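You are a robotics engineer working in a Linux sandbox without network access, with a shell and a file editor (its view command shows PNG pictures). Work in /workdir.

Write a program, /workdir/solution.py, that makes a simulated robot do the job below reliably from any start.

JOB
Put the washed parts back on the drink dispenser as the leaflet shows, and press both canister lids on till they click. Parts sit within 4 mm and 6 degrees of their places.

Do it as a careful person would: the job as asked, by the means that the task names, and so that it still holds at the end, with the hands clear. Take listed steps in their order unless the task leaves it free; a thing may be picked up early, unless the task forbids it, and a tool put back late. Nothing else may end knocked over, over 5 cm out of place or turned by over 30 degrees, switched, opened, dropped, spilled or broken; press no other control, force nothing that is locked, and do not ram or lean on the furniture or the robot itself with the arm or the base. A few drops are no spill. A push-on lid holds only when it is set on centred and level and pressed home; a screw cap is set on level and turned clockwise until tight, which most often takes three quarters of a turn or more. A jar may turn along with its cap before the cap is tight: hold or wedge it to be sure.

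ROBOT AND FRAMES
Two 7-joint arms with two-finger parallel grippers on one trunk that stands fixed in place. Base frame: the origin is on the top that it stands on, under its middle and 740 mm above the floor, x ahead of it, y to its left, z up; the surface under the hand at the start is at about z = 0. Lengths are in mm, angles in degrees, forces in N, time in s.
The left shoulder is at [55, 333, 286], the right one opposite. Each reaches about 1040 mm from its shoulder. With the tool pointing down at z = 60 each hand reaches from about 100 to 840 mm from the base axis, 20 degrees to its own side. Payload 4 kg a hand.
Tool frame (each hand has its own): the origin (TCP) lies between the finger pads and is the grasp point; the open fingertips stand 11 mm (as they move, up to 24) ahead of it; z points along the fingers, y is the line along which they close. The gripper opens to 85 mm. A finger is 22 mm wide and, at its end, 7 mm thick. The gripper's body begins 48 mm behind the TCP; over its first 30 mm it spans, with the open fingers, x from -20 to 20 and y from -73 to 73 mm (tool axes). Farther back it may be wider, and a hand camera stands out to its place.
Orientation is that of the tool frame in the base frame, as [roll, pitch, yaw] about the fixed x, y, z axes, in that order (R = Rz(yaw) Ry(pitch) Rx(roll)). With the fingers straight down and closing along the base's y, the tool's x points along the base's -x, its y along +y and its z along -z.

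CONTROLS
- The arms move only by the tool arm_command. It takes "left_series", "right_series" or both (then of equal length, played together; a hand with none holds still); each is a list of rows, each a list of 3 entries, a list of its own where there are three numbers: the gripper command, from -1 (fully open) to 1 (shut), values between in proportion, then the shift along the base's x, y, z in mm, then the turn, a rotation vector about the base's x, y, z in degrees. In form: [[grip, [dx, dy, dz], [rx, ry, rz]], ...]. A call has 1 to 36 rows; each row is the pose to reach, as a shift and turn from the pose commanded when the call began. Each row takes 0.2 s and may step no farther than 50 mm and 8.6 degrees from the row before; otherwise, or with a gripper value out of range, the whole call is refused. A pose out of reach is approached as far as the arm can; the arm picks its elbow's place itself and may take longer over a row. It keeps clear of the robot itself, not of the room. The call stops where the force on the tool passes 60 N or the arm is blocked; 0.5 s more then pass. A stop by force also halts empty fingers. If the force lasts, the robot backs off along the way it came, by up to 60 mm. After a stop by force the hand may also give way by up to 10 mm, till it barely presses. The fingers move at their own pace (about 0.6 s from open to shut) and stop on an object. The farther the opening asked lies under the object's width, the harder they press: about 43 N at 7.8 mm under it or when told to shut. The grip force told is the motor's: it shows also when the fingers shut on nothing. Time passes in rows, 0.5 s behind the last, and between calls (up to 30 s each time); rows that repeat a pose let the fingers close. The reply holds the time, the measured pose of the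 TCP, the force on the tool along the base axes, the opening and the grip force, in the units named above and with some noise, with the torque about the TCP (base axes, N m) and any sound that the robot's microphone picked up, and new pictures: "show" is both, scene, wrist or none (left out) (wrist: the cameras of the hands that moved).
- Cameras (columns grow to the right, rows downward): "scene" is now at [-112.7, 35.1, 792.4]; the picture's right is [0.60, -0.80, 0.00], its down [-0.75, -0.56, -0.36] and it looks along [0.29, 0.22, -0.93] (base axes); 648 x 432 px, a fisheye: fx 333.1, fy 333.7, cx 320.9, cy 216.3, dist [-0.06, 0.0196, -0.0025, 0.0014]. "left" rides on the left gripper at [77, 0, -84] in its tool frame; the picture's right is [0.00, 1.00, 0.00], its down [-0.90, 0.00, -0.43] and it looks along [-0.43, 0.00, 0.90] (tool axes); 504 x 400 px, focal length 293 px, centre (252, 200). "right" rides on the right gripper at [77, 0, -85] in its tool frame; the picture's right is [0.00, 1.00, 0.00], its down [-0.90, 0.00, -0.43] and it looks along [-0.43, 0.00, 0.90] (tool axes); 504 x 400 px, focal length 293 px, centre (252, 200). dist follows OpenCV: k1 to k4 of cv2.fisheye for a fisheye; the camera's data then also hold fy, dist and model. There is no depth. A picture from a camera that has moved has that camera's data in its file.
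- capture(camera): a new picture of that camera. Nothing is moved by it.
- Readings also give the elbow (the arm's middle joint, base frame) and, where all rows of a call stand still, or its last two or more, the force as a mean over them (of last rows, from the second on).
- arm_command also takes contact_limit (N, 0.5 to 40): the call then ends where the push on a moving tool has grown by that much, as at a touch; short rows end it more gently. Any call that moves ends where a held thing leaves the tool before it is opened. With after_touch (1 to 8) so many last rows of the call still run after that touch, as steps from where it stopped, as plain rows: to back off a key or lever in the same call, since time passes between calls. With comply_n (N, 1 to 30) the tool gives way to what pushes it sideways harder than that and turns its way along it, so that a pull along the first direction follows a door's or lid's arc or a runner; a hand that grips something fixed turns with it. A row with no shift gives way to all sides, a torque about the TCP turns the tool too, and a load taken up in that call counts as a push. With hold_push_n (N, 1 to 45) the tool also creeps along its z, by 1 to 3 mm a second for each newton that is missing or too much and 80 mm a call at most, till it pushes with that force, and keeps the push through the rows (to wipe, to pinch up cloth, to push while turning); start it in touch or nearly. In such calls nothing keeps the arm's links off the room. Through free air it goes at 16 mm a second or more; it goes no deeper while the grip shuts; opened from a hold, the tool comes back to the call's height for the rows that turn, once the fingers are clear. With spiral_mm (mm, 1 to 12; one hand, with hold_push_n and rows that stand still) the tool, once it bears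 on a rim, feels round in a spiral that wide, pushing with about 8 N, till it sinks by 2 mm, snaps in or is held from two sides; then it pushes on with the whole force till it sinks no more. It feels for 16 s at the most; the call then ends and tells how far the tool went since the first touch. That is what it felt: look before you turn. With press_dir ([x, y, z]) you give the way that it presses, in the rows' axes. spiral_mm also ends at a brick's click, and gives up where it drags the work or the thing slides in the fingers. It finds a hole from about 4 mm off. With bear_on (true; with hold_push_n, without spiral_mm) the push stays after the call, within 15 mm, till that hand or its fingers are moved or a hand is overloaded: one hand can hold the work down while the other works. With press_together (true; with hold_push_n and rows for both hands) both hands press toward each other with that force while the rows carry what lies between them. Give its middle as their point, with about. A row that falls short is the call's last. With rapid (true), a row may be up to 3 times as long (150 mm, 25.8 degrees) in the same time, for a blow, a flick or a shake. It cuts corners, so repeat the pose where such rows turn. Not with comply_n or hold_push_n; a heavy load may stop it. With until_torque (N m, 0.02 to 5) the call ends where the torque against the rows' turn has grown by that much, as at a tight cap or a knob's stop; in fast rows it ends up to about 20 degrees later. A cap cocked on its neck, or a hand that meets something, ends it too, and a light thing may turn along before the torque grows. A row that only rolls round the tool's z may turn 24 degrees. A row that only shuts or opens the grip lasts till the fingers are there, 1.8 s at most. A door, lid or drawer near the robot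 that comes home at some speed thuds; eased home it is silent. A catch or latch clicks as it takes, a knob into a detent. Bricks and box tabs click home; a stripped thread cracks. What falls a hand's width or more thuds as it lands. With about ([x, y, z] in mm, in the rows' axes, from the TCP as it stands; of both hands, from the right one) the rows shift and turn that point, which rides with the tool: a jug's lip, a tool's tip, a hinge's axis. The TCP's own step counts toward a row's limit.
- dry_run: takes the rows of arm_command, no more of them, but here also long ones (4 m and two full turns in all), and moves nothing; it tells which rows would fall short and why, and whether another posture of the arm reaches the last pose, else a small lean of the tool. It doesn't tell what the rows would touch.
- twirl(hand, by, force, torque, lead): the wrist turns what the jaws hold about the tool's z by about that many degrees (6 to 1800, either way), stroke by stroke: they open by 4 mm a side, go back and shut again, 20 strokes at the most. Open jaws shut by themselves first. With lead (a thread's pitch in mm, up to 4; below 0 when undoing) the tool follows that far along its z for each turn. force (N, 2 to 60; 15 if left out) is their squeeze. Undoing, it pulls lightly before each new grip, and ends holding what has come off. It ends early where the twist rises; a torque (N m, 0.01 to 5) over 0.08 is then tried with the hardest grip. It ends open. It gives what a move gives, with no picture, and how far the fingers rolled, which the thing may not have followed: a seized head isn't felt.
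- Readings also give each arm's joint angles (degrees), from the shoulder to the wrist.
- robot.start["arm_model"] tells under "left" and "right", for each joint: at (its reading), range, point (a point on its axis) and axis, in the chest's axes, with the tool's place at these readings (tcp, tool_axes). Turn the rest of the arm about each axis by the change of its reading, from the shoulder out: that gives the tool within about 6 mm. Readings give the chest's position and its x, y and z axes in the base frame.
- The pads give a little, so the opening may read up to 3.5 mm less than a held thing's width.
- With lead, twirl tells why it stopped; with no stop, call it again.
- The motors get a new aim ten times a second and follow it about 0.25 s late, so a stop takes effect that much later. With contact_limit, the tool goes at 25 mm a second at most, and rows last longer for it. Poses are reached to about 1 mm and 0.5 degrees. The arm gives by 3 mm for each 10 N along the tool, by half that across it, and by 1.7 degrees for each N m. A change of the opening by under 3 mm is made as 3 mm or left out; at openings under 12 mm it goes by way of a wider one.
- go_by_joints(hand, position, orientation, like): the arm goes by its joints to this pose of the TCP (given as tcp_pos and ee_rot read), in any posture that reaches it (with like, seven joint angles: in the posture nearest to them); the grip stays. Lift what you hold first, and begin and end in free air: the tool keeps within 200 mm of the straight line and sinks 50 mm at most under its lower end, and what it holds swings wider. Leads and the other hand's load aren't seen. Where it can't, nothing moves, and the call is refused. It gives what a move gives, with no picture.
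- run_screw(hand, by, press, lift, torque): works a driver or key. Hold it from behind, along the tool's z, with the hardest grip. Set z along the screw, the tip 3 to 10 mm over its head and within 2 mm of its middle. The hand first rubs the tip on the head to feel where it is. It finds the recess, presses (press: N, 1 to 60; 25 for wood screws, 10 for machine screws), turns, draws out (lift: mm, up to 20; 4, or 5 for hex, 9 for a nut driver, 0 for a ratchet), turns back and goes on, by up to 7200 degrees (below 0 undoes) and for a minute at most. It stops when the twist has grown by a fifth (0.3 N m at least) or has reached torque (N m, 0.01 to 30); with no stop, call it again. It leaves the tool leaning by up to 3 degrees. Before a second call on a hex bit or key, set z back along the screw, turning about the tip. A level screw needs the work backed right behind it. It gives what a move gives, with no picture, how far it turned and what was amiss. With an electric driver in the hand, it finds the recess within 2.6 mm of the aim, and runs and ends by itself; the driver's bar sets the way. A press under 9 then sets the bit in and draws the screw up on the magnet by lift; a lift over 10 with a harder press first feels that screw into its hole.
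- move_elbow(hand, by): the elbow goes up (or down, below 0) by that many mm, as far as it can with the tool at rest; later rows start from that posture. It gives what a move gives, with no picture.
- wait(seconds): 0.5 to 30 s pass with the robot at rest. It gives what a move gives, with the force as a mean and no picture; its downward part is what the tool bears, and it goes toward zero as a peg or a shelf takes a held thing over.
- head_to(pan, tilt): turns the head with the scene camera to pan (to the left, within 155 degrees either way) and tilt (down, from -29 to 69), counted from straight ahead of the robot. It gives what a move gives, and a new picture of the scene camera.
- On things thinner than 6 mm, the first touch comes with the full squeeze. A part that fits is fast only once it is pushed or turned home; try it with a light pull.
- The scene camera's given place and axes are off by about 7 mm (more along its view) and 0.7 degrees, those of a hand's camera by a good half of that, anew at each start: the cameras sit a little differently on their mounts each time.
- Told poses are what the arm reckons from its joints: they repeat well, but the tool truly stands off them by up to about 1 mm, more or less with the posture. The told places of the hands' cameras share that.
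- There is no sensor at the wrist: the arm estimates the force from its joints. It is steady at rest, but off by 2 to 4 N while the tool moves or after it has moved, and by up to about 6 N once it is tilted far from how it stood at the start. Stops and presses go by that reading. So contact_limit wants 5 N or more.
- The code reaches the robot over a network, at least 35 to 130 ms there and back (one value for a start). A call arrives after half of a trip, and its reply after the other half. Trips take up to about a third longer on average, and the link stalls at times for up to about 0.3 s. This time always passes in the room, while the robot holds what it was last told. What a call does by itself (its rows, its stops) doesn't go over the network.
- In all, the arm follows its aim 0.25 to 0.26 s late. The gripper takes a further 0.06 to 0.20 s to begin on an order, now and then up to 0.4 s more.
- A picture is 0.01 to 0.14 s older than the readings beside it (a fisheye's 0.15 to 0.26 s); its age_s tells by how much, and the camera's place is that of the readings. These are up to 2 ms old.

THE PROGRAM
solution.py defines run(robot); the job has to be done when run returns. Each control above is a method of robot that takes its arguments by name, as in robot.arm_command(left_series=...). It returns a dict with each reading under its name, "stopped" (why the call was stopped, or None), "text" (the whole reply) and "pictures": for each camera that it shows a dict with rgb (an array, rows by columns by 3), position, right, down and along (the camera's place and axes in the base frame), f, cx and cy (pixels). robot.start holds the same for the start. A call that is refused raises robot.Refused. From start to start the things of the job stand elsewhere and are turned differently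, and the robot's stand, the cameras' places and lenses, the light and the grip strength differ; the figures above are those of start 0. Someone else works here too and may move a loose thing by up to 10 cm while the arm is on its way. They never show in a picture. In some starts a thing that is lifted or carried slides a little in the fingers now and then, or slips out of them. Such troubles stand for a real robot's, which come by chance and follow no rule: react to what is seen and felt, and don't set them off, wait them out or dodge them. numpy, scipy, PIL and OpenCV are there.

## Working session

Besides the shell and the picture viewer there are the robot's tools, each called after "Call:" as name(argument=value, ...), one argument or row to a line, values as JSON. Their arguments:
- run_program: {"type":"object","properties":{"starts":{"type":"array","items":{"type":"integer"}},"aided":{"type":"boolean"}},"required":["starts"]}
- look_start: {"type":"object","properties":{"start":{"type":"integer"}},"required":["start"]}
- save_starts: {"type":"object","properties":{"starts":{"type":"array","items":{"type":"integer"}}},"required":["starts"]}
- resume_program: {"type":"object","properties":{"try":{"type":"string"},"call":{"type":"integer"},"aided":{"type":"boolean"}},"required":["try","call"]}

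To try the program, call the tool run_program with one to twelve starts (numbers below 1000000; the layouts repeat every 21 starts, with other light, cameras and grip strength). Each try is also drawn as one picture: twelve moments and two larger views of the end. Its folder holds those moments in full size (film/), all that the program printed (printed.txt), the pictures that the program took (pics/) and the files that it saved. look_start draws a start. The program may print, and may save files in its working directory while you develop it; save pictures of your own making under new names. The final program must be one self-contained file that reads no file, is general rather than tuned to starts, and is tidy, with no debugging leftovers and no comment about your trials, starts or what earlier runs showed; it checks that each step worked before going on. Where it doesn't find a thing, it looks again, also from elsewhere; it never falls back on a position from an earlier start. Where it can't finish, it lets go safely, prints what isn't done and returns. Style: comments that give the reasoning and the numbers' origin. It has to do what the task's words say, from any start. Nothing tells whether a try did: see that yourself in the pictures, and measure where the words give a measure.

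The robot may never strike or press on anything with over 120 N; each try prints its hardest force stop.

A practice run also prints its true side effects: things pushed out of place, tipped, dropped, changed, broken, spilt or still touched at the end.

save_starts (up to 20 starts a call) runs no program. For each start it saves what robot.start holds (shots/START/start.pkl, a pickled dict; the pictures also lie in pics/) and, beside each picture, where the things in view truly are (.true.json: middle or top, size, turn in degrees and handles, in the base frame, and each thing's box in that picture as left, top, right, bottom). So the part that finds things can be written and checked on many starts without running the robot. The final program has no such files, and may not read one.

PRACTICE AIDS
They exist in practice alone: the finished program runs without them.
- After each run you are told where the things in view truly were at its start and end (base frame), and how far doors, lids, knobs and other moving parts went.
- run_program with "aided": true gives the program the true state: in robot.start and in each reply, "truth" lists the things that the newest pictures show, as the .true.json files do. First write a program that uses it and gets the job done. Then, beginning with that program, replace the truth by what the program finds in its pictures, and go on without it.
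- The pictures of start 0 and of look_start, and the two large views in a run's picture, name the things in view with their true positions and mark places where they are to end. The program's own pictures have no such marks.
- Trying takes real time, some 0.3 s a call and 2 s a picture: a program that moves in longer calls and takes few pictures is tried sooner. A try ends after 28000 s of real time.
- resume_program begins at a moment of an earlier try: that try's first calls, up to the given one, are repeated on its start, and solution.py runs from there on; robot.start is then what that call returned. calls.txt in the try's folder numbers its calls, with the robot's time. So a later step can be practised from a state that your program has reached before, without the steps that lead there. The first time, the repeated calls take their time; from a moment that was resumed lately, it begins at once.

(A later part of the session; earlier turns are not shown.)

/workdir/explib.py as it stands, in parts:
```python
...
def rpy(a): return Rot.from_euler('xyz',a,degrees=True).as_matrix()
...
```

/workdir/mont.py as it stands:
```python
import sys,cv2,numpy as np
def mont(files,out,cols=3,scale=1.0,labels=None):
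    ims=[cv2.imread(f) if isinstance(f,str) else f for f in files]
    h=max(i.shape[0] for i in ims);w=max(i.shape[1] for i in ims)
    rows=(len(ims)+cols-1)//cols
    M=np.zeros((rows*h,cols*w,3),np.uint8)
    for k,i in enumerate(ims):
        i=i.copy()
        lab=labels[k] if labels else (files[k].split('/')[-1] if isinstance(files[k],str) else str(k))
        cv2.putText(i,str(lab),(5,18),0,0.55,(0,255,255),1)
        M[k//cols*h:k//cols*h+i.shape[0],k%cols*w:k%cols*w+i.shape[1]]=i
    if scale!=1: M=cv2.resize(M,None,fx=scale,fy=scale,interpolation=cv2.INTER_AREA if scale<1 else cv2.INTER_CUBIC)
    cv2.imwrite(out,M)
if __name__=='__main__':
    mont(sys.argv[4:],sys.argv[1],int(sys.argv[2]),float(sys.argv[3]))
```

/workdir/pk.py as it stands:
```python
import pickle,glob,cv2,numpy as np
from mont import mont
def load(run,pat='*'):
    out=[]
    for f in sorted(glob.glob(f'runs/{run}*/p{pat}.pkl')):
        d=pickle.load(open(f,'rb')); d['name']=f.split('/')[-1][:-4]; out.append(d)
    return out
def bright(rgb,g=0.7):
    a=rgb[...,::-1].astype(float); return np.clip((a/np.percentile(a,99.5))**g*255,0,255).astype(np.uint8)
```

View /workdir/v/e0.png

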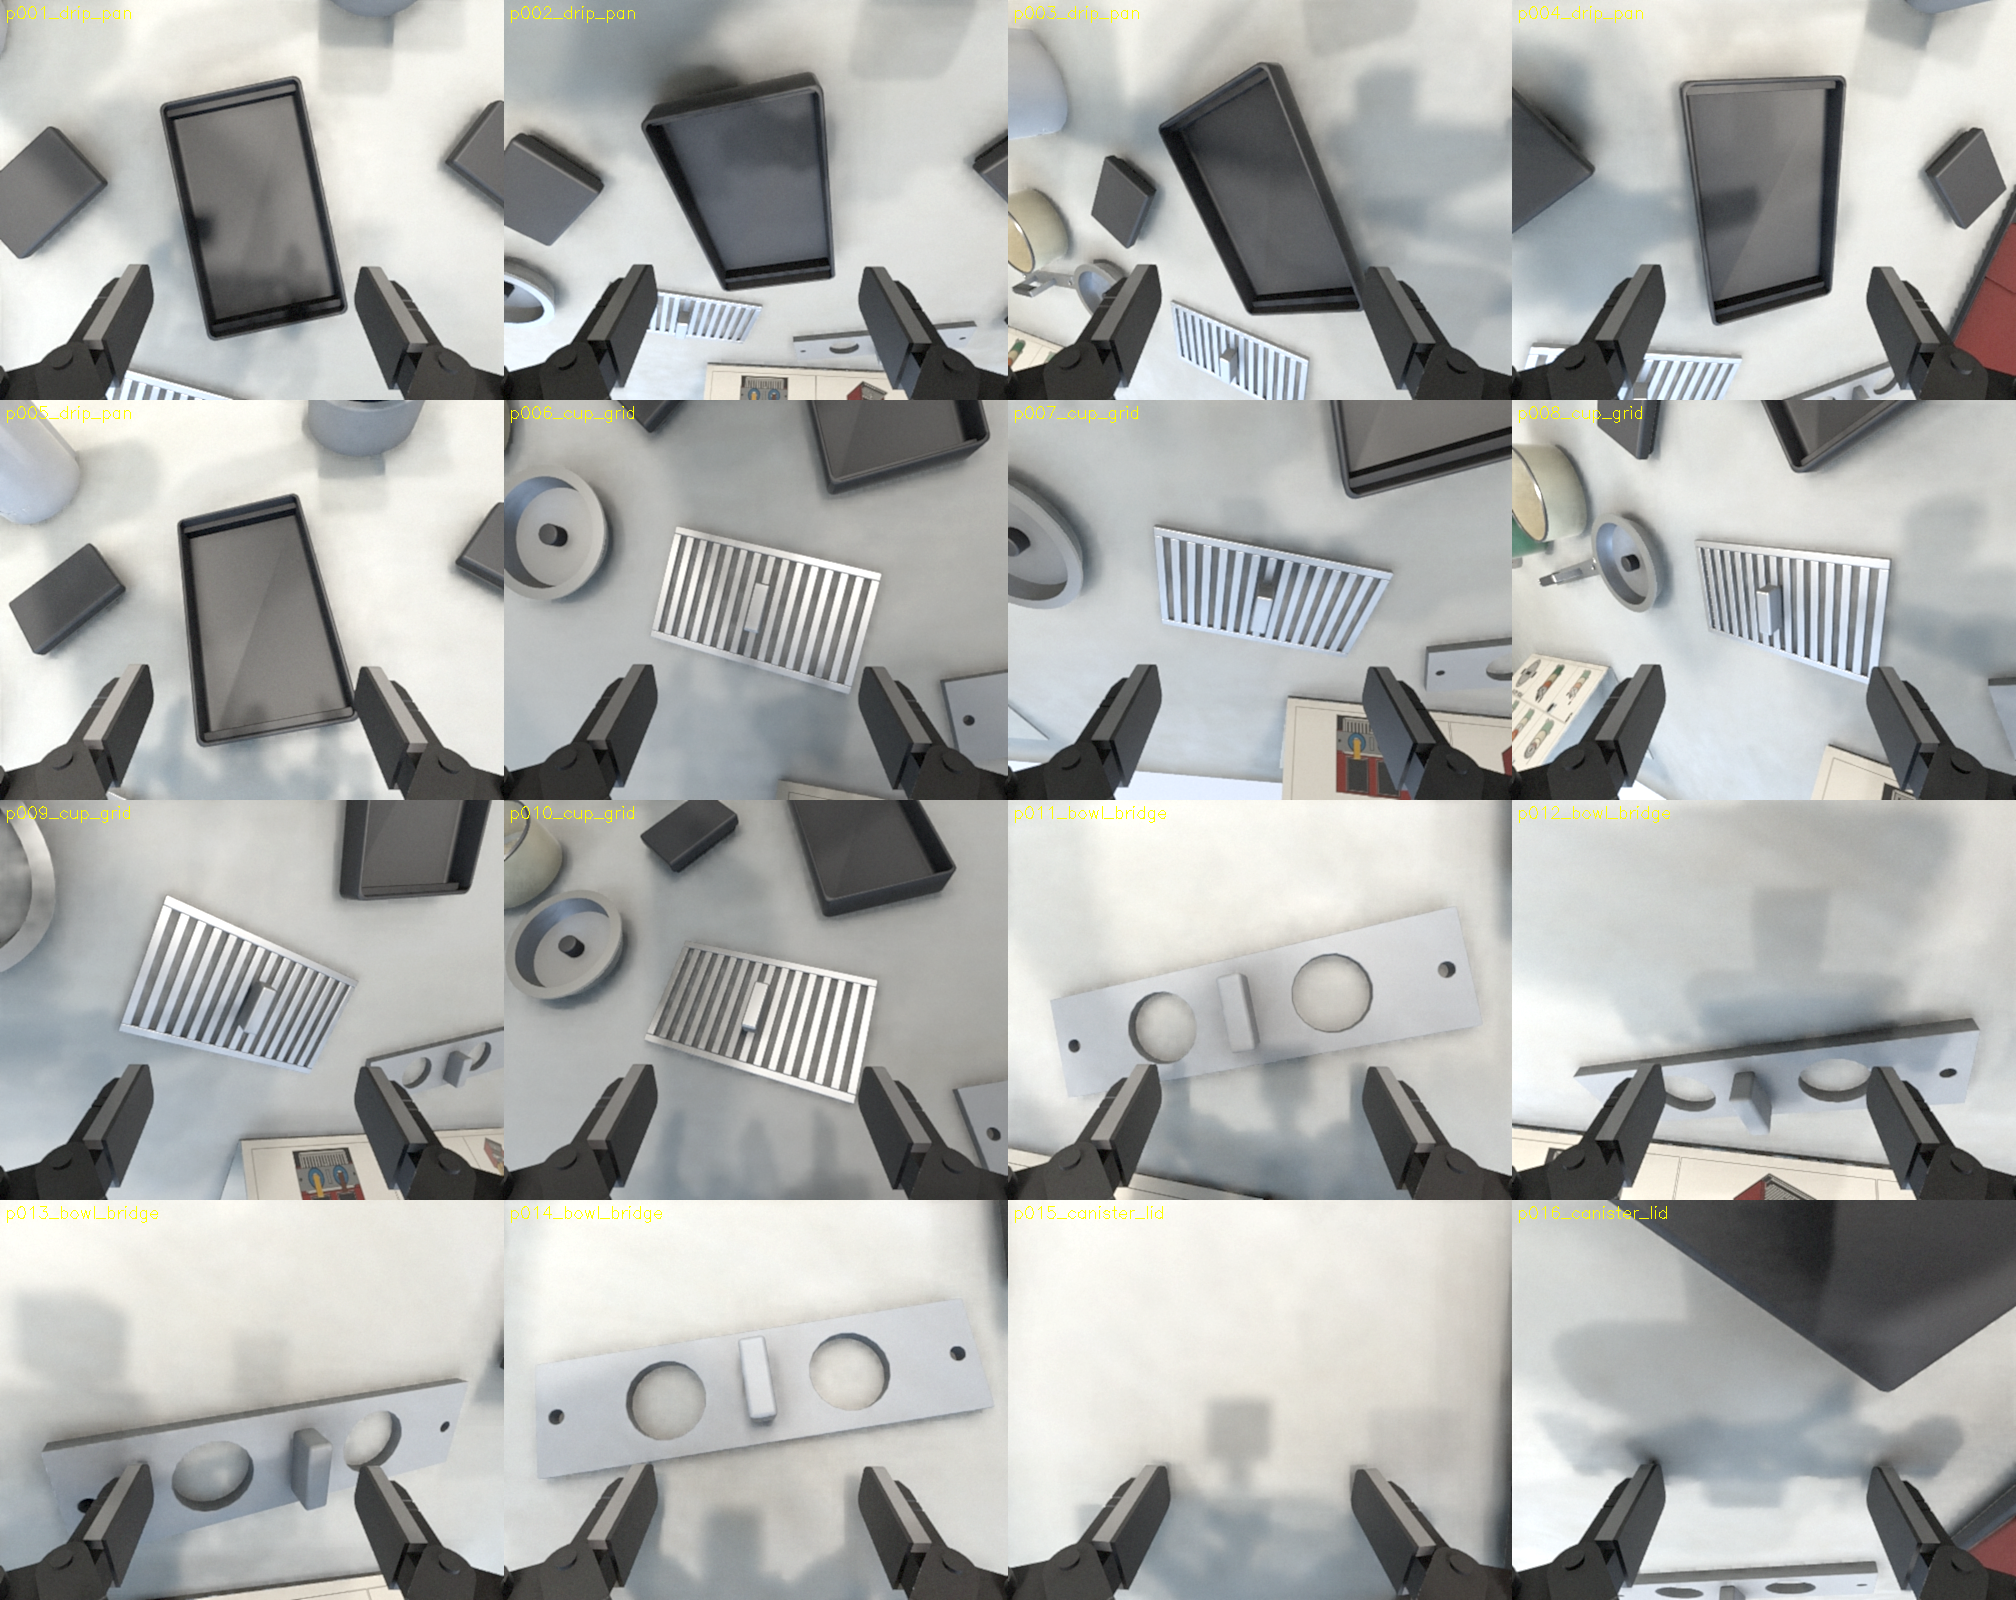

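View /workdir/v/e1.png

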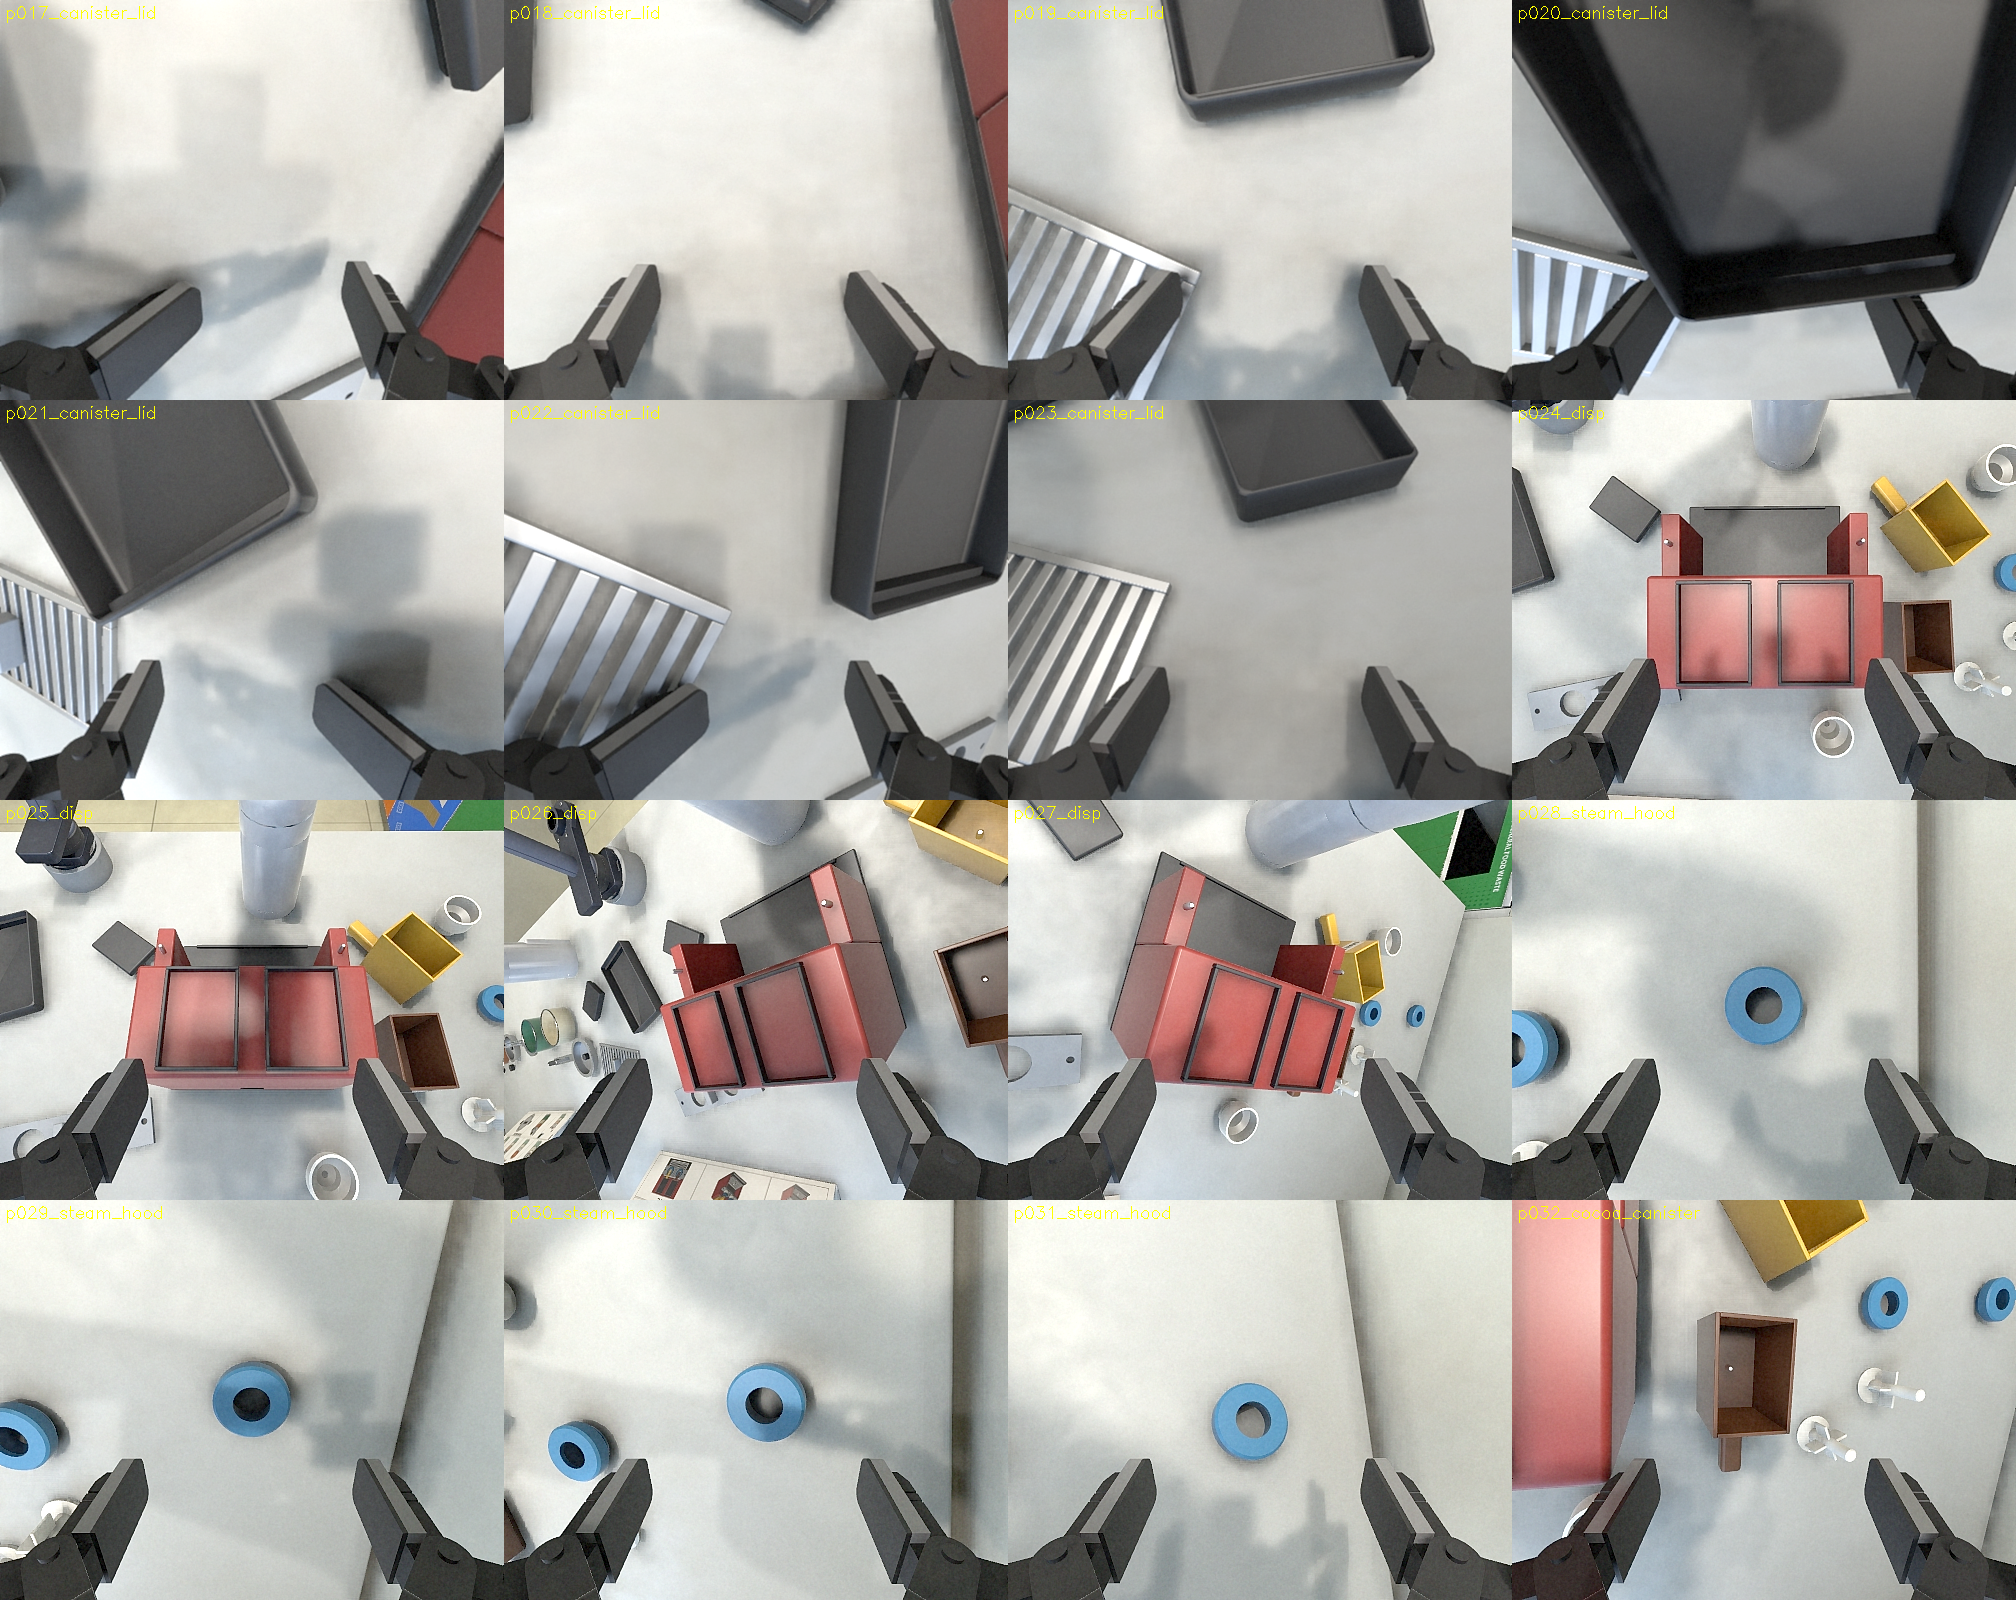

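View /workdir/v/e2.png

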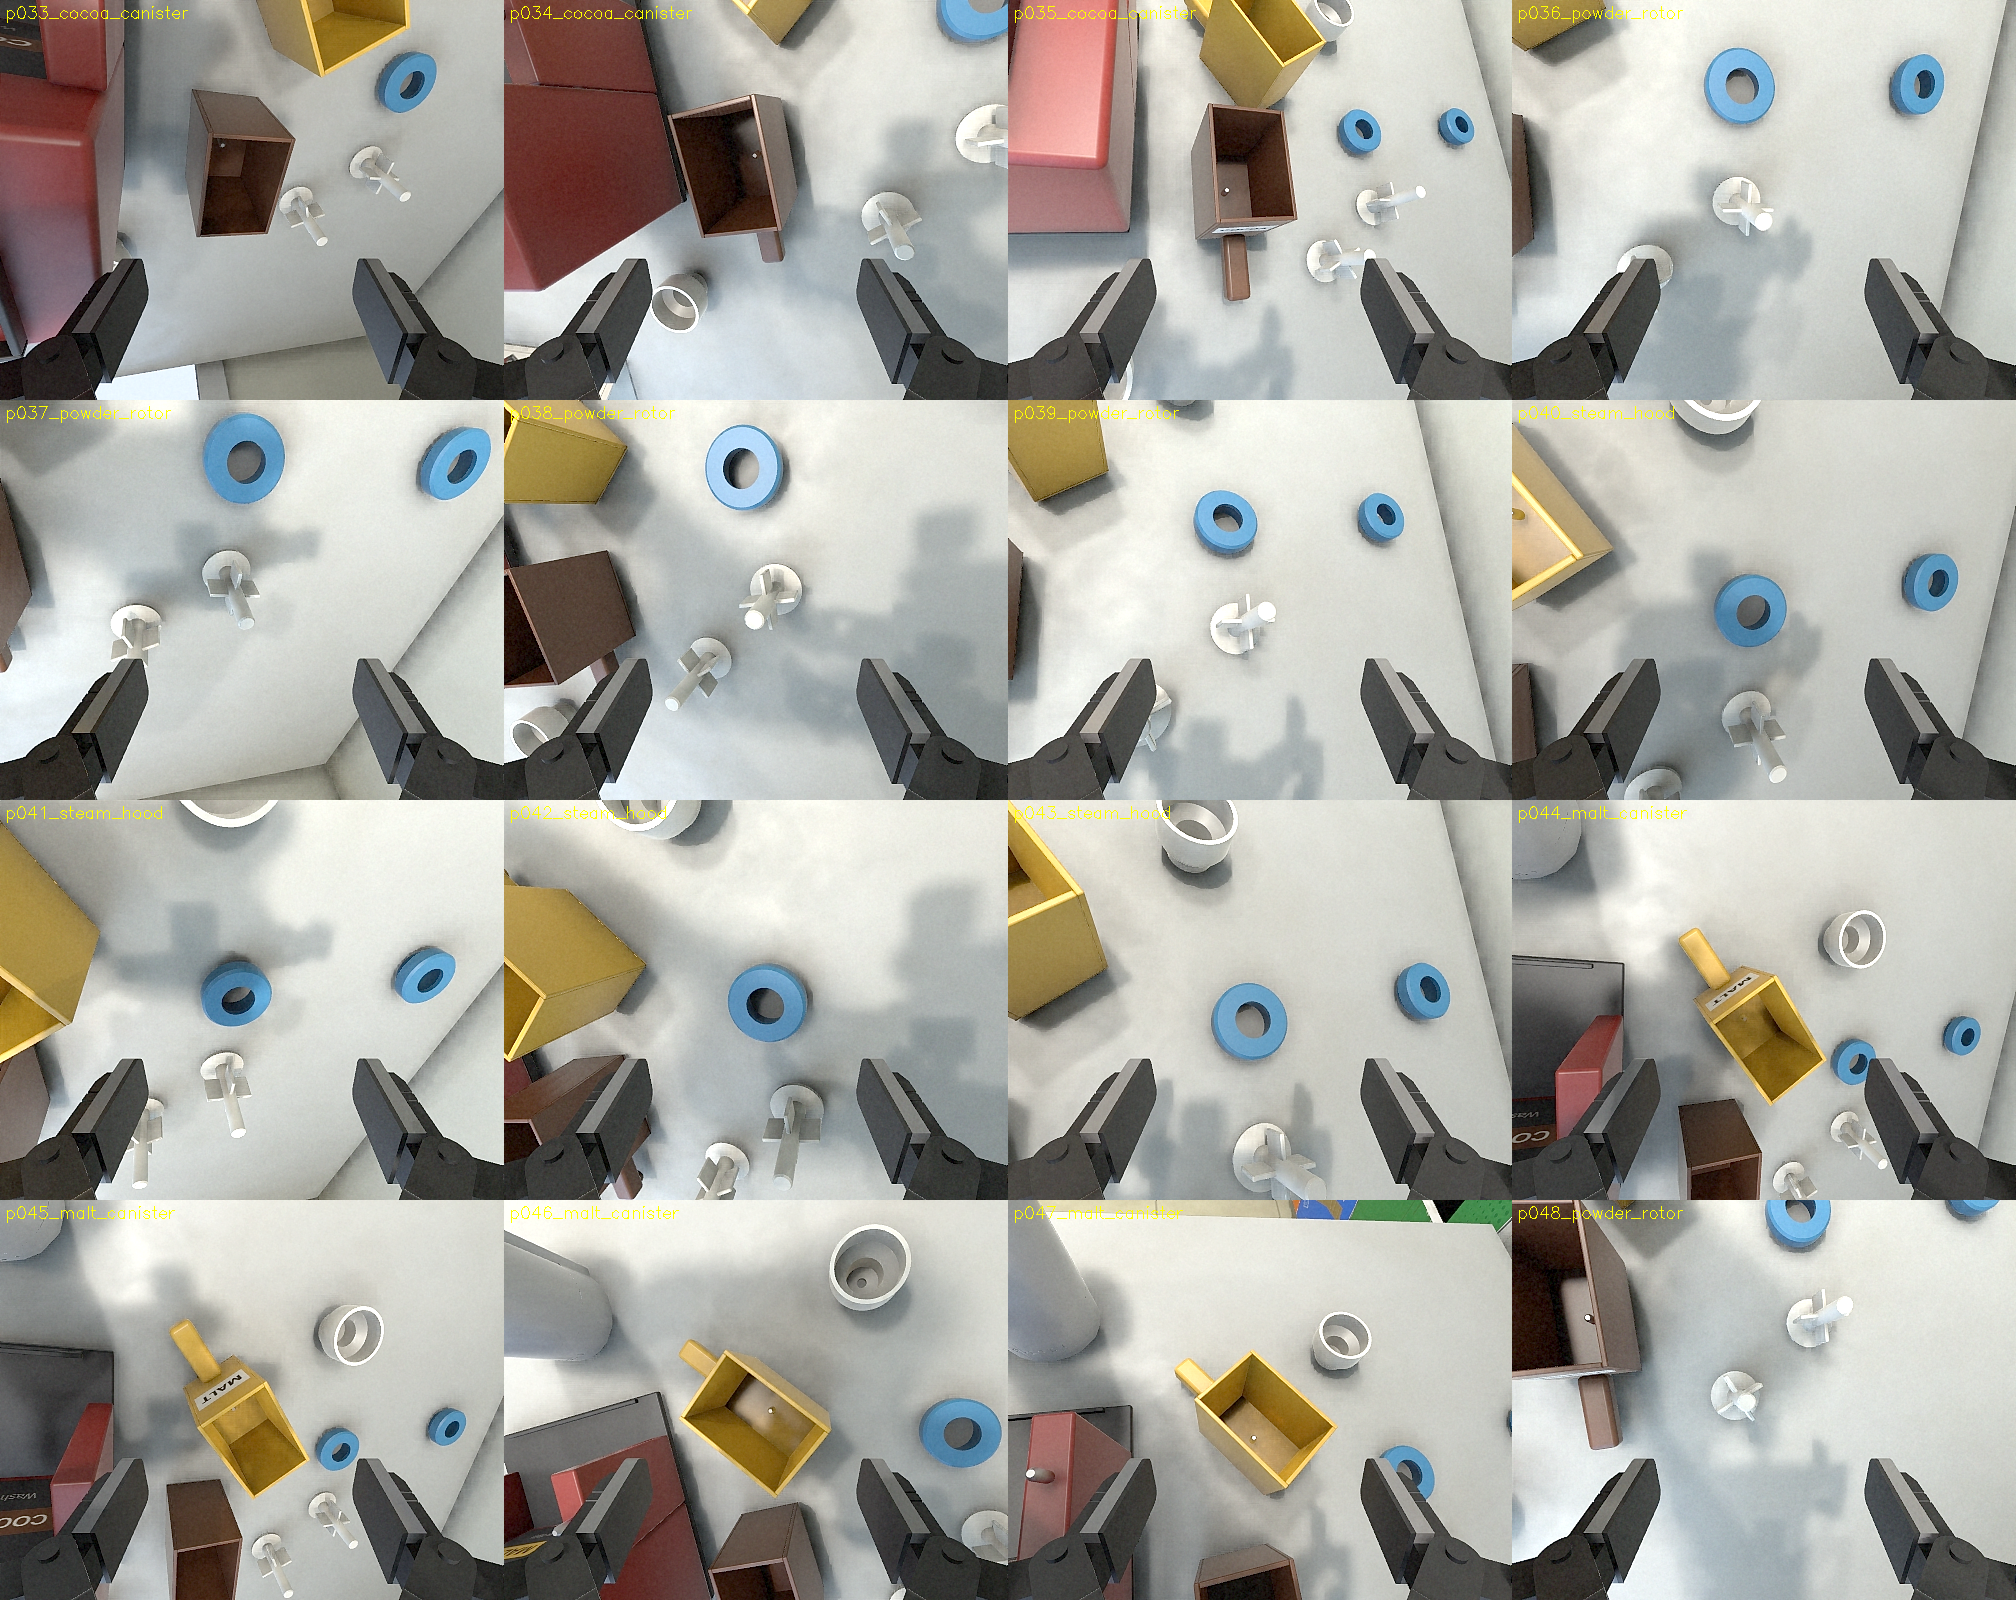

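View /workdir/runs/005_start0/film.png

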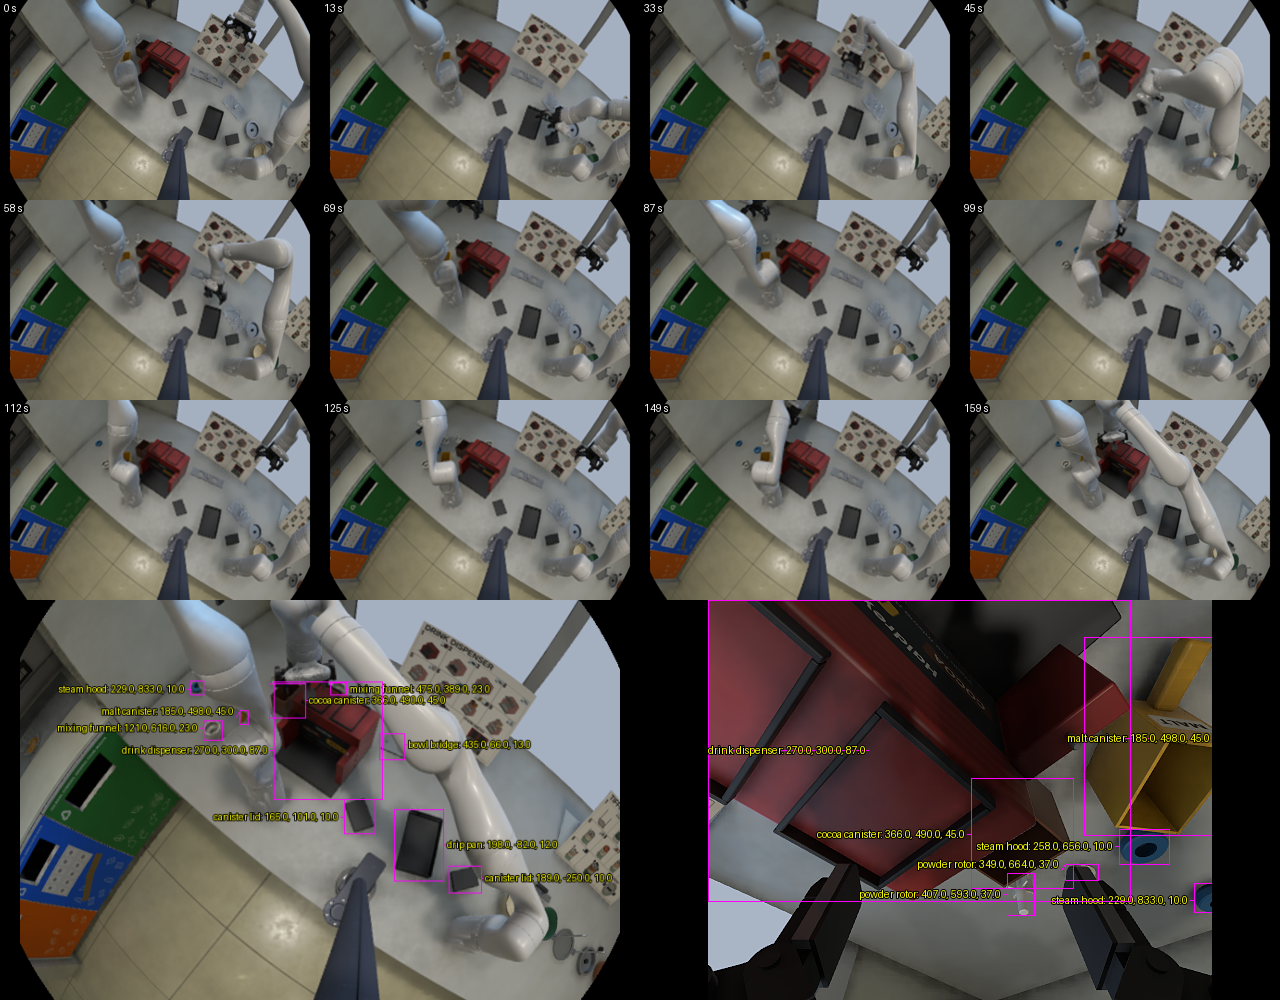

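```bash
cd /workdir; cat > /tmp/k.py <<'E'
import sys; sys.path.insert(0,'/workdir')
from pk import *
from explib import *
np.set_printoptions(precision=1,suppress=True,linewidth=200)
st=pickle.load(open('shots/0/start.pkl','rb'))
def fk(m,q,chest):
    R=np.eye(3);t=np.zeros(3); P=[];A=[]
    for i in range(7):
        a=np.array(m['axis'][i]);a/=np.linalg.norm(a);p=np.array(m['point'][i])+chest
        P.append(R@p+t);A.append(R@a)
        Ri=Rot.from_rotvec(a*np.radians(q[i]-m['at'][i])).as_matrix()
        t=R@(p-Ri@p)+t;R=R@Ri
    return R@(np.array(m['tcp'])+chest)+t,R@np.array(m['tool_axes']).T,np.array(P),np.array(A)
ch=np.array(st['chest position'])
for h in ('left','right'):
    p,R,P,A=fk(st['arm_model'][h],np.zeros(7),ch); print(h,p,R,P,A,sep='\n')
for d in load('005')[::2]+load('004')[::3]:
    r=d['r']; h='left' if np.linalg.norm(np.array(d['pic']['position'])-r['left_tcp_pos'])<130 else 'right'
    p,R,P,A=fk(st['arm_model'][h],r[h+'_joint angles'],ch)
    S=P[1];E=P[3];W=P[5]; n=(W-S)/np.linalg.norm(W-S); e=E-S-n*(n@(E-S)); up=np.array([0,0,1])-n*n[2]
    sw=np.degrees(np.arctan2(n@np.cross(up,e),up@e))
    Rt=rpy(r[h+'_ee_rot']); C=np.array([d['pic'][k] for k in ('right','down','along')]).T
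    print(h,np.array(r[h+'_joint angles']),p-r[h+'_tcp_pos'],Rot.from_matrix(R@Rt.T).as_rotvec(degrees=True),'swivel %.0f'%sw, Rt.T@(np.array(d['pic']['position'])-r[h+'_tcp_pos']),Rot.from_matrix(Rt.T@C).as_rotvec(degrees=True))
for s in range(1,6):
    st=pickle.load(open(f'shots/{s}/start.pkl','rb'))
    for h in ('left','right'):
        p,R,P,A=fk(st['arm_model'][h],np.zeros(7),np.array(st['chest position'])); print(s,h,p,P[5])
        pic=st['pictures'][h];Rt=rpy(st[h+'_ee_rot']); C=np.array([pic[k] for k in ('right','down','along')]).T
        print('   cam',Rt.T@(np.array(pic['position'])-st[h+'_tcp_pos']),Rot.from_matrix(Rt.T@C).as_rotvec(degrees=True),pic['f'],pic['cx'],pic['cy'])
E
python3 /tmp/k.py
```

```text
left
[  59.9  328.6 1330.6]
[[-1. -0.  0.]
 [ 0. -1. -0.]
 [ 0. -0.  1.]]
[[  59.9  330.1  157.6]
 [  59.9  335.5  285.9]
 [  60.   341.8  496.3]
 [  59.9  335.4  706.7]
 [  59.9  329.1  915.2]
 [  59.9  328.9 1021.1]
 [  59.9  328.6 1188.5]]
[[ 0.  0. -1.]
 [ 0.  1.  0.]
 [ 0.  0.  1.]
 [-0.  1.  0.]
 [ 0. -0.  1.]
 [-0.  1.  0.]
 [ 0. -0.  1.]]
right
[  60.  -328.7 1330.5]
[[-1. -0.  0.]
 [ 0. -1.  0.]
 [ 0.  0.  1.]]
[[  59.9 -329.9  157.6]
 [  60.  -335.3  285.9]
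 [  59.8 -341.7  496.3]
 [  59.9 -335.2  706.6]
 [  59.8 -328.9  915. ]
 [  59.8 -328.8 1021. ]
 [  59.9 -328.6 1188.5]]
[[ 0.  0.  1.]
 [-0.  1.  0.]
 [ 0. -0. -1.]
 [-0.  1.  0.]
 [-0.  0. -1.]
 [ 0.  1. -0.]
 [-0. -0. -1.]]Traceback (most recent call last):
  File "/tmp/k.py", line 18, in <module>
    r=d['r']; h='left' if np.linalg.norm(np.array(d['pic']['position'])-r['left_tcp_pos'])<130 else 'right'
                                                                        ~^^^^^^^^^^^^^^^^
KeyError: 'left_tcp_pos'
```

```bash
cd /workdir; python3 -c "
from pk import *
print(load('005')[0]['r'])"; python3 - <<'E'
s=open('/tmp/k.py').read()
a=s.index("for d in load('005')"); b=s.index("for s in range(1,6)")
new='''
import re
txt=open('runs/005_start0/printed.txt').read()
for blk in re.split(r'^move ',txt,flags=re.M)[1:]:
    h=blk.split()[0]
    g=lambda k:np.array(eval(re.search(h+'_'+k+r': (\\[.*\\])',blk).group(1)))
    p,R,P,A=fk(st['arm_model'][h],g('joint angles'),ch)
    S=P[1];E=P[3];W=P[5]; n=(W-S)/np.linalg.norm(W-S); e=E-S-n*(n@(E-S)); up=np.array([0,0,1])-n*n[2]
    sw=np.degrees(np.arctan2(n@np.cross(up,e),up@e))
    print(h,g('joint angles'),g('tcp_pos'),p-g('tcp_pos'),Rot.from_matrix(R@rpy(g('ee_rot')).T).as_rotvec(degrees=True),'swivel %.0f'%sw)
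'''
open('/tmp/k.py','w').write(s[:a]+new+s[b:])
E
python3 /tmp/k.py | tail -n +38
```

```text
{'stopped': None, 'text': 'taken', 'taken': '', 'truth': [{'name': 'drip pan', 'centre': [199.0, -92.0, 12.0], 'size': [172.0, 102.0, 24.0], 'yaw': 12.0, 'tilt': 0, 'foot_top_z': [0.0, 24.0]}, {'name': 'cup grid', 'centre': [376.0, -175.0, 11.0], 'size': [162.0, 92.0, 21.0], 'yaw': -105.0, 'tilt': 0, 'foot_top_z': [0.0, 21.0]}, {'name': 'bowl bridge', 'centre': [435.0, 66.0, 13.0], 'size': [216.0, 56.0, 26.0], 'yaw': 101.0, 'tilt': 0, 'foot_top_z': [0.0, 26.0]}, {'name': 'mixing funnel', 'centre': [475.0, 389.0, 23.0], 'size': [54.0, 54.0, 46.0], 'yaw': -139.0, 'tilt': 0, 'foot_top_z': [0.0, 46.0]}, {'name': 'steam hood', 'centre': [229.0, 833.0, 10.0], 'size': [54.0, 54.0, 20.0], 'yaw': -103.0, 'tilt': 0, 'foot_top_z': [0.0, 20.0]}, {'name': 'cocoa canister', 'centre': [366.0, 490.0, 45.0], 'size': [58.0, 138.0, 90.0], 'yaw': 93.0, 'tilt': 0, 'foot_top_z': [0.0, 90.0]}, {'name': 'powder rotor', 'centre': [349.0, 664.0, 37.0], 'size': [42.0, 42.0, 73.0], 'yaw': 2.0, 'tilt': 0, 'foot_top_z': [0.0, 73.0]}, {'name': 'mixing funnel', 'centre': [121.0, 616.0, 23.0], 'size': [54.0, 54.0, 46.0], 'yaw': -30.0, 'tilt': 0, 'foot_top_z': [0.0, 46.0]}, {'name': 'steam hood', 'centre': [258.0, 656.0, 10.0], 'size': [54.0, 54.0, 20.0], 'yaw': -124.0, 'tilt': 0, 'foot_top_z': [0.0, 20.0]}, {'name': 'malt canister', 'centre': [185.0, 498.0, 45.0], 'size': [58.0, 138.0, 90.0], 'yaw': -52.0, 'tilt': 0, 'foot_top_z': [0.0, 90.0]}, {'name': 'powder rotor', 'centre': [407.0, 593.0, 37.0], 'size': [42.0, 42.0, 73.0], 'yaw': 117.0, 'tilt': 0, 'foot_top_z': [0.0, 73.0]}, {'name': 'canister lid', 'centre': [165.0, 101.0, 10.0], 'size': [58.0, 84.0, 19.0], 'yaw': -37.0, 'tilt': 0, 'foot_top_z': [0.0, 19.0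]}, {'name': 'canister lid', 'centre': [189.0, -250.0, 10.0], 'size': [58.0, 84.0, 19.0], 'yaw': 43.0, 'tilt': 0, 'foot_top_z': [0.0, 19.0]}, {'name': 'tiffin lid', 'centre': [315.0, -348.0, 10.0], 'size': [108.0, 108.0, 20.0], 'yaw': -90.0, 'tilt': 0, 'foot_top_z': [0.0, 20.0]}, {'name': 'medium tiffin tin', 'centre': [213.0, -445.0, 24.0], 'size': [105.0, 105.0, 48.0], 'yaw': -90.0, 'tilt': 0, 'foot_top_z': [0.0, 48.0]}, {'name': 'drink dispenser', 'centre': [270.0, 300.0, 87.0], 'size': [216.0, 218.0, 173.0], 'yaw': -90.0, 'tilt': 0, 'foot_top_z': [0.0, 173.0]}]}
 [-0. -0. -1.]]
right [ -9.8  20.3 -49.8 144.9 -11.9  16.4 164.4] [ 200.  -128.   110.5] [-0.1  0.8  0.1] [ 0.  -0.1  0.1] swivel 18
right [ 17.7  53.8 -28.3  91.   -1.2  79.8 135.5] [266.  -78.   99.6] [-0.7  0.4  0.2] [0.  0.1 0.1] swivel 23
right [ 15.4  37.2 -33.2  79.6  -8.4 105.7 129.5] [266.3 -76.8 300.5] [ 0.1 -0.2 -0. ] [-0.  0.  0.] swivel 22
right [  9.2  45.4 -23.7  86.7  10.5  77.3 142. ] [ 409.3 -161.1  117. ] [ 0.6 -0.4 -0.3] [-0.1 -0.  -0.1] swivel 18
right [ 41.7  18.7  -5.5 131.9  36.   29.9  96.1] [ 333.8 -160.3  113.2] [0.1 0.3 0.4] [ 0.  -0.1  0.1] swivel 2
right [ 41.7  46.4  -7.1  86.3  18.2  80.3 104.2] [ 376.4 -109.7  109.3] [-0.5  0.  -0. ] [-0.   0.1 -0. ] swivel 6
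right [-30.7  35.5 -48.3 119.8  10.5  38.5 169.8] [ 377.4 -211.1  109.3] [-0.4 -0.   0.4] [-0.1  0.   0.1] swivel 27
right [  6.1  66.6 -32.   59.1  13.3 104.4 143.8] [ 443.1 -159.9   99.3] [ 0.  -0.   0.4] [-0.  0.  0.] swivel 30
right [ 12.3  55.  -17.2  53.6   1.2 117.4 150.6] [ 443.4 -160.3  224.9] [0.1 0.5 0.1] [-0.  -0.   0.1] swivel 16
right [ 35.8  73.9 -16.   33.1   3.6  97.7 133.3] [468.2  80.9  43.6] [0.5 0.1 0. ] [ 0.1 -0.1  0. ] swivel 17
right [60.1 46.9  0.3 91.4 23.  42.9 97.7] [392.8  80.3  40.6] [-0.   0.6  0. ] [0.  0.1 0.1] swivel 1
right [ 11.2  51.8 -35.   96.8  14.4  33.  145.3] [435.7  30.1  36.4] [0.2 0.4 0. ] [ 0. -0.  0.] swivel 28
right [ 32.3  87.3 -26.5   9.4   6.4 114.1 141.5] [485.8  68.4  28.5] [0.2 0.2 0.6] [ 0. -0. -0.] swivel 33
right [ 31.5  80.7 -27.2  12.4   5.4 117.  139.5] [484.6  66.7  97.8] [0.  0.3 0.2] [-0.  -0.1 -0.1] swivel 32
right [ 35.1  58.9 -23.7  77.4   5.3  60.2 126.6] [338.4  91.6  13. ] [0.1 0.1 0.2] [-0.  0.  0.] swivel 21
right [ 81.7  44.5  10.1 109.   27.8  24.6  79.9] [273.3  90.9  13.6] [-0.1 -0.2 -0.1] [-0.   0.   0.1] swivel -6
right [ 20.9  47.8 -31.1 122.   47.3   1.  106.8] [304.5  50.4  13.8] [ 0.   0.3 -0.3] [-0.  -0.   0.1] swivel 23
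right [ 28.4  77.3 -36.5  49.7   6.5  89.5 130.1] [355.8  94.9  14.1] [ 0.2 -0.  -0.4] [-0.1  0.  -0.1] swivel 37
right [ 26.8  70.1 -38.2  50.3   5.2  94.2 128. ] [367.4  90.4  92.3] [0.  0.4 0.2] [-0.  0.  0.] swivel 37
right [  5.3  58.7 -36.7  92.4  15.7  61.1 137.2] [366.9 -90.8  17.9] [-0.5  0.8  0.3] [ 0.  -0.   0.1] swivel 32
right [ 61.8  35.2  12.3 137.2  40.3  -0.1  89.5] [289.6 -90.   15.3] [-0.2 -0.2  0. ] [-0.   0.  -0.1] swivel -6
right [ 45.8  52.3  -8.1  90.3  11.9  62.6 106.5] [330.1 -38.6  15.6] [0.4 0.3 0.2] [ 0.1 -0.1  0. ] swivel 7
right [-22.   53.9 -46.6 125.7  26.   20.3 160.6] [ 333.7 -138.5   18.5] [-0.   0.8  0. ] [ 0.  -0.   0.1] swivel 37
right [  4.2  74.3 -39.8  68.7  12.4  87.5 141.8] [387.7 -92.2  15.8] [0.  0.1 0.2] [0.  0.1 0. ] swivel 39
right [  2.2  57.4 -46.3  65.4   4.3 105.2 135.6] [388.  -92.6 217.4] [-0.2  0.3  0.5] [ 0.   0.  -0.1] swivel 39
right [ -6.9  29.6 -49.1  75.4  18.7  85.2 141.6] [ 482.1 -142.9  317.6] [-0.4  0.4  0.5] [0. 0. 0.] swivel 28
left [ -83.7   59.3  -37.8   58.9   33.5   87.4 -119.5] [235.4 848.3 110. ] [ 0.2 -0.1 -0.1] [-0. -0.  0.] swivel -33
left [ -52.4   54.   -17.1   82.3   55.2   78.6 -173.5] [272.4 803.8  99.2] [-0.4  0.4  0.6] [ 0.1 -0.   0.1] swivel -15
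left [ -53.7   38.9  -20.8   68.9   51.2   98.4 -153.3] [272.7 803.8 311. ] [ 0.   0.1 -0.1] [ 0. -0. -0.] swivel -15
left [  26.2   26.4   43.4  109.6    4.8   61.3 -175.3] [373.6 461.2 186.5] [-0.1 -0.1  0.2] [-0.  0.  0.] swivel 19
left [  83.5   11.6  106.6  137.8    5.1   30.7 -174.7] [319.8 460.8 188.9] [0.3 0.  0.2] [ 0.  -0.   0.1] swivel 17
left [  -7.2   32.6   42.7  100.1  -23.4   73.4 -110.7] [373.2 522.9 169.5] [ 0.1  0.1 -0.2] [ 0.   0.1 -0.1] swivel 23
left [  23.6   56.2   53.2   81.8   -8.1   89.3 -156.2] [422.4 460.6 160.7] [ 0.3  0.  -0.4] [ 0.  -0.1  0. ] swivel 42
left [  23.8   45.8   58.1   70.4   -0.2  107.2 -150.8] [422.  461.1 311.1] [-0.3  0.9  0.4] [ 0.  -0.   0.1] swivel 42
left [   7.    38.8   55.3  106.2   -9.    49.2 -141.2] [356.8 635.  148.8] [-0.1 -0.7  0. ] [-0.1 -0.   0. ] swivel 33
left [  -7.9   17.4   45.8  128.8  -21.    20.7 -123.7] [315.4 635.1 154.5] [ 0.3 -0.1  0. ] [-0.1  0.  -0. ] swivel 14
left [ -32.2   43.8   32.2   82.   -19.9   76.7 -102. ] [355.5 679.8 136.9] [-0.3 -0.2 -0.2] [-0.   0.   0.1] swivel 22
left [   3.6   59.    49.3   80.8   -1.7   76.  -147.1] [393.2 634.5 125.9] [0.3 0.3 0.3] [ 0.1 -0.1 -0. ] swivel 40
left [   3.8   46.2   55.3   67.7    5.6   97.1 -138. ] [392.4 635.5 311. ] [ 0.4 -0.1  0.3] [ 0. -0. -0.] swivel 40
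left [   2.9   32.9   53.   122.9   -2.9   33.9 -141.2] [266.3 627.3 121.5] [-0.  -0.5  0. ] [-0.1 -0.1  0.1] swivel 27
left [ -41.5   12.5   20.9  140.9  -22.     8.  -110.2] [224.9 627.3 126.7] [ 0.1 -0.1 -0. ] [-0.1  0.   0. ] swivel 5
left [-43.1  38.   23.   96.8 -11.9  63.9 -98.9] [264.8 671.6 110.3] [ 0.1 -0.2  0.2] [ 0.  -0.  -0.1] swivel 14
left [   2.    52.5   43.4  101.     6.    59.6 -153.1] [301.8 627.3  99.2] [ 0.3 -0.2  0.3] [-0.1  0.  -0. ] swivel 32
left [   6.6   33.5   51.5   88.1   15.7   86.8 -143.6] [300.9 627.1 310.7] [ 0.  -0.   0.4] [ 0.  0. -0.] swivel 29
left [  72.1   10.9   95.9  139.    16.6   50.3 -175.6] [192.9 469.4 185.8] [-0.7  0.1  0.2] [-0.   0.1  0.1] swivel 16
left [ 132.2   12.   161.8  145.2   22.    44.7 -175.9] [172.4 468.7 187.5] [-0.5 -0.3 -0. ] [-0.1 -0.   0.1] swivel 10
left [ 114.9  -23.3  150.9  115.8   20.8   68.3 -138.9] [224.8 531.5 168.1] [0.1 0.3 0.4] [0.1 0.  0. ] swivel -11
left [ 161.   -34.8  175.5  109.4   25.4   79.5 -175.4] [260.7 488.8 164.5] [-0.9  0.2  0.6] [-0.  -0.   0.1] swivel -2
left [ 147.7  -21.8  157.3   98.8   27.   104.5 -170.8] [260.2 488.8 314.1] [ 0.   0.1 -0. ] [-0.  0.  0.] swivel -8
left [ 143.3  -39.4  159.    88.2   32.9   73.7 -174.3] [434.7 584.3 151.7] [-0.1  0.5  0.4] [ 0. -0. -0.] swivel -13
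left [ 126.3  -20.7  156.   116.5   27.8   37.1 -170. ] [393.4 583.8 157.6] [-0.   0.3  0.3] [ 0.1 -0.   0.1] swivel -8
left [ 121.1  -52.6  144.8   68.8   20.9   88.4 -131.9] [433.5 628.5 140.6] [ 0.2 -0.3  0.2] [-0.1 -0.   0. ] swivel -27
left [ 154.6  -63.   163.    55.2   37.1  106.1 -167. ] [470.6 583.6 129.3] [ 0.   0.  -0.2] [-0.  -0.1 -0. ] swivel -15
left [  97.9   -6.   153.4   82.9    5.3   78.4 -125.1] [294.6 691.  414. ] [-0.5 -0.1 -0.4] [-0.   0.   0.1] swivel -2
right [ 40.4  41.  -44.4  54.6  24.3  91.7 106.2] [331.8 158.1 317.5] [ 0.5 -0.   0.3] [ 0.1 -0.1 -0.1] swivel 33
right [ 58.8  50.  -41.7  64.2  50.5  62.7 123.2] [267.8 330.5 202.7] [ 0.6 -0.3 -0.1] [-0. -0. -0.] swivel 33
right [ 72.4  70.3 -40.5   6.   46.3  96.1 149.7] [299.  377.2 213.9] [0.3 0.  0.1] [ 0.   0.1 -0. ] swivel 48
1 left [  60.   328.6 1330.4] [  60.   328.7 1020.9]
   cam [ 78.4   0.3 -84.5] [-20.  -19.9  88.4] 293.3 252.0 200.0
1 right [  60.  -328.9 1330.4] [  60.1 -329.  1020.9]
   cam [ 77.4   0.2 -85.8] [-20.  -20.   88.4] 293.3 252.0 200.0
2 left [  60.2  328.4 1330.6] [  60.2  328.7 1021.1]
   cam [ 75.8  -0.9 -84.5] [-19.9 -20.   88.4] 293.3 252.0 200.0
2 right [  60.1 -328.8 1330.5] [  60.1 -329.  1021. ]
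   cam [ 76.4  -0.4 -85.3] [-19.8 -20.   88.4] 293.3 252.0 200.0
3 left [  60.   328.6 1330.5] [  60.   328.7 1021. ]
   cam [ 77.1  -1.6 -84.6] [-20.  -20.   88.4] 293.3 252.0 200.0
3 right [  60.1 -328.7 1330.4] [  60.1 -328.9 1020.9]
   cam [ 77.2  -0.5 -85.3] [-19.9 -20.1  88.4] 293.3 252.0 200.0
4 left [  59.9  328.6 1330.4] [  60.   328.8 1020.9]
   cam [ 77.6   0.6 -84.5] [-20.1 -20.   88.3] 293.3 252.0 200.0
4 right [  59.8 -328.8 1330.4] [  60.  -328.9 1020.9]
   cam [ 76.9   0.5 -85.3] [-20.  -20.   88.4] 293.3 252.0 200.0
5 left [  59.9  328.6 1330.4] [  59.9  328.9 1020.9]
   cam [ 76.2  -1.1 -84.2] [-20.  -20.   88.4] 293.3 252.0 200.0
5 right [  60.1 -328.6 1330.4] [  60.1 -328.8 1020.9]
   cam [ 76.7  -0.9 -85.5] [-20.  -20.   88.4] 293.3 252.0 200.0
```

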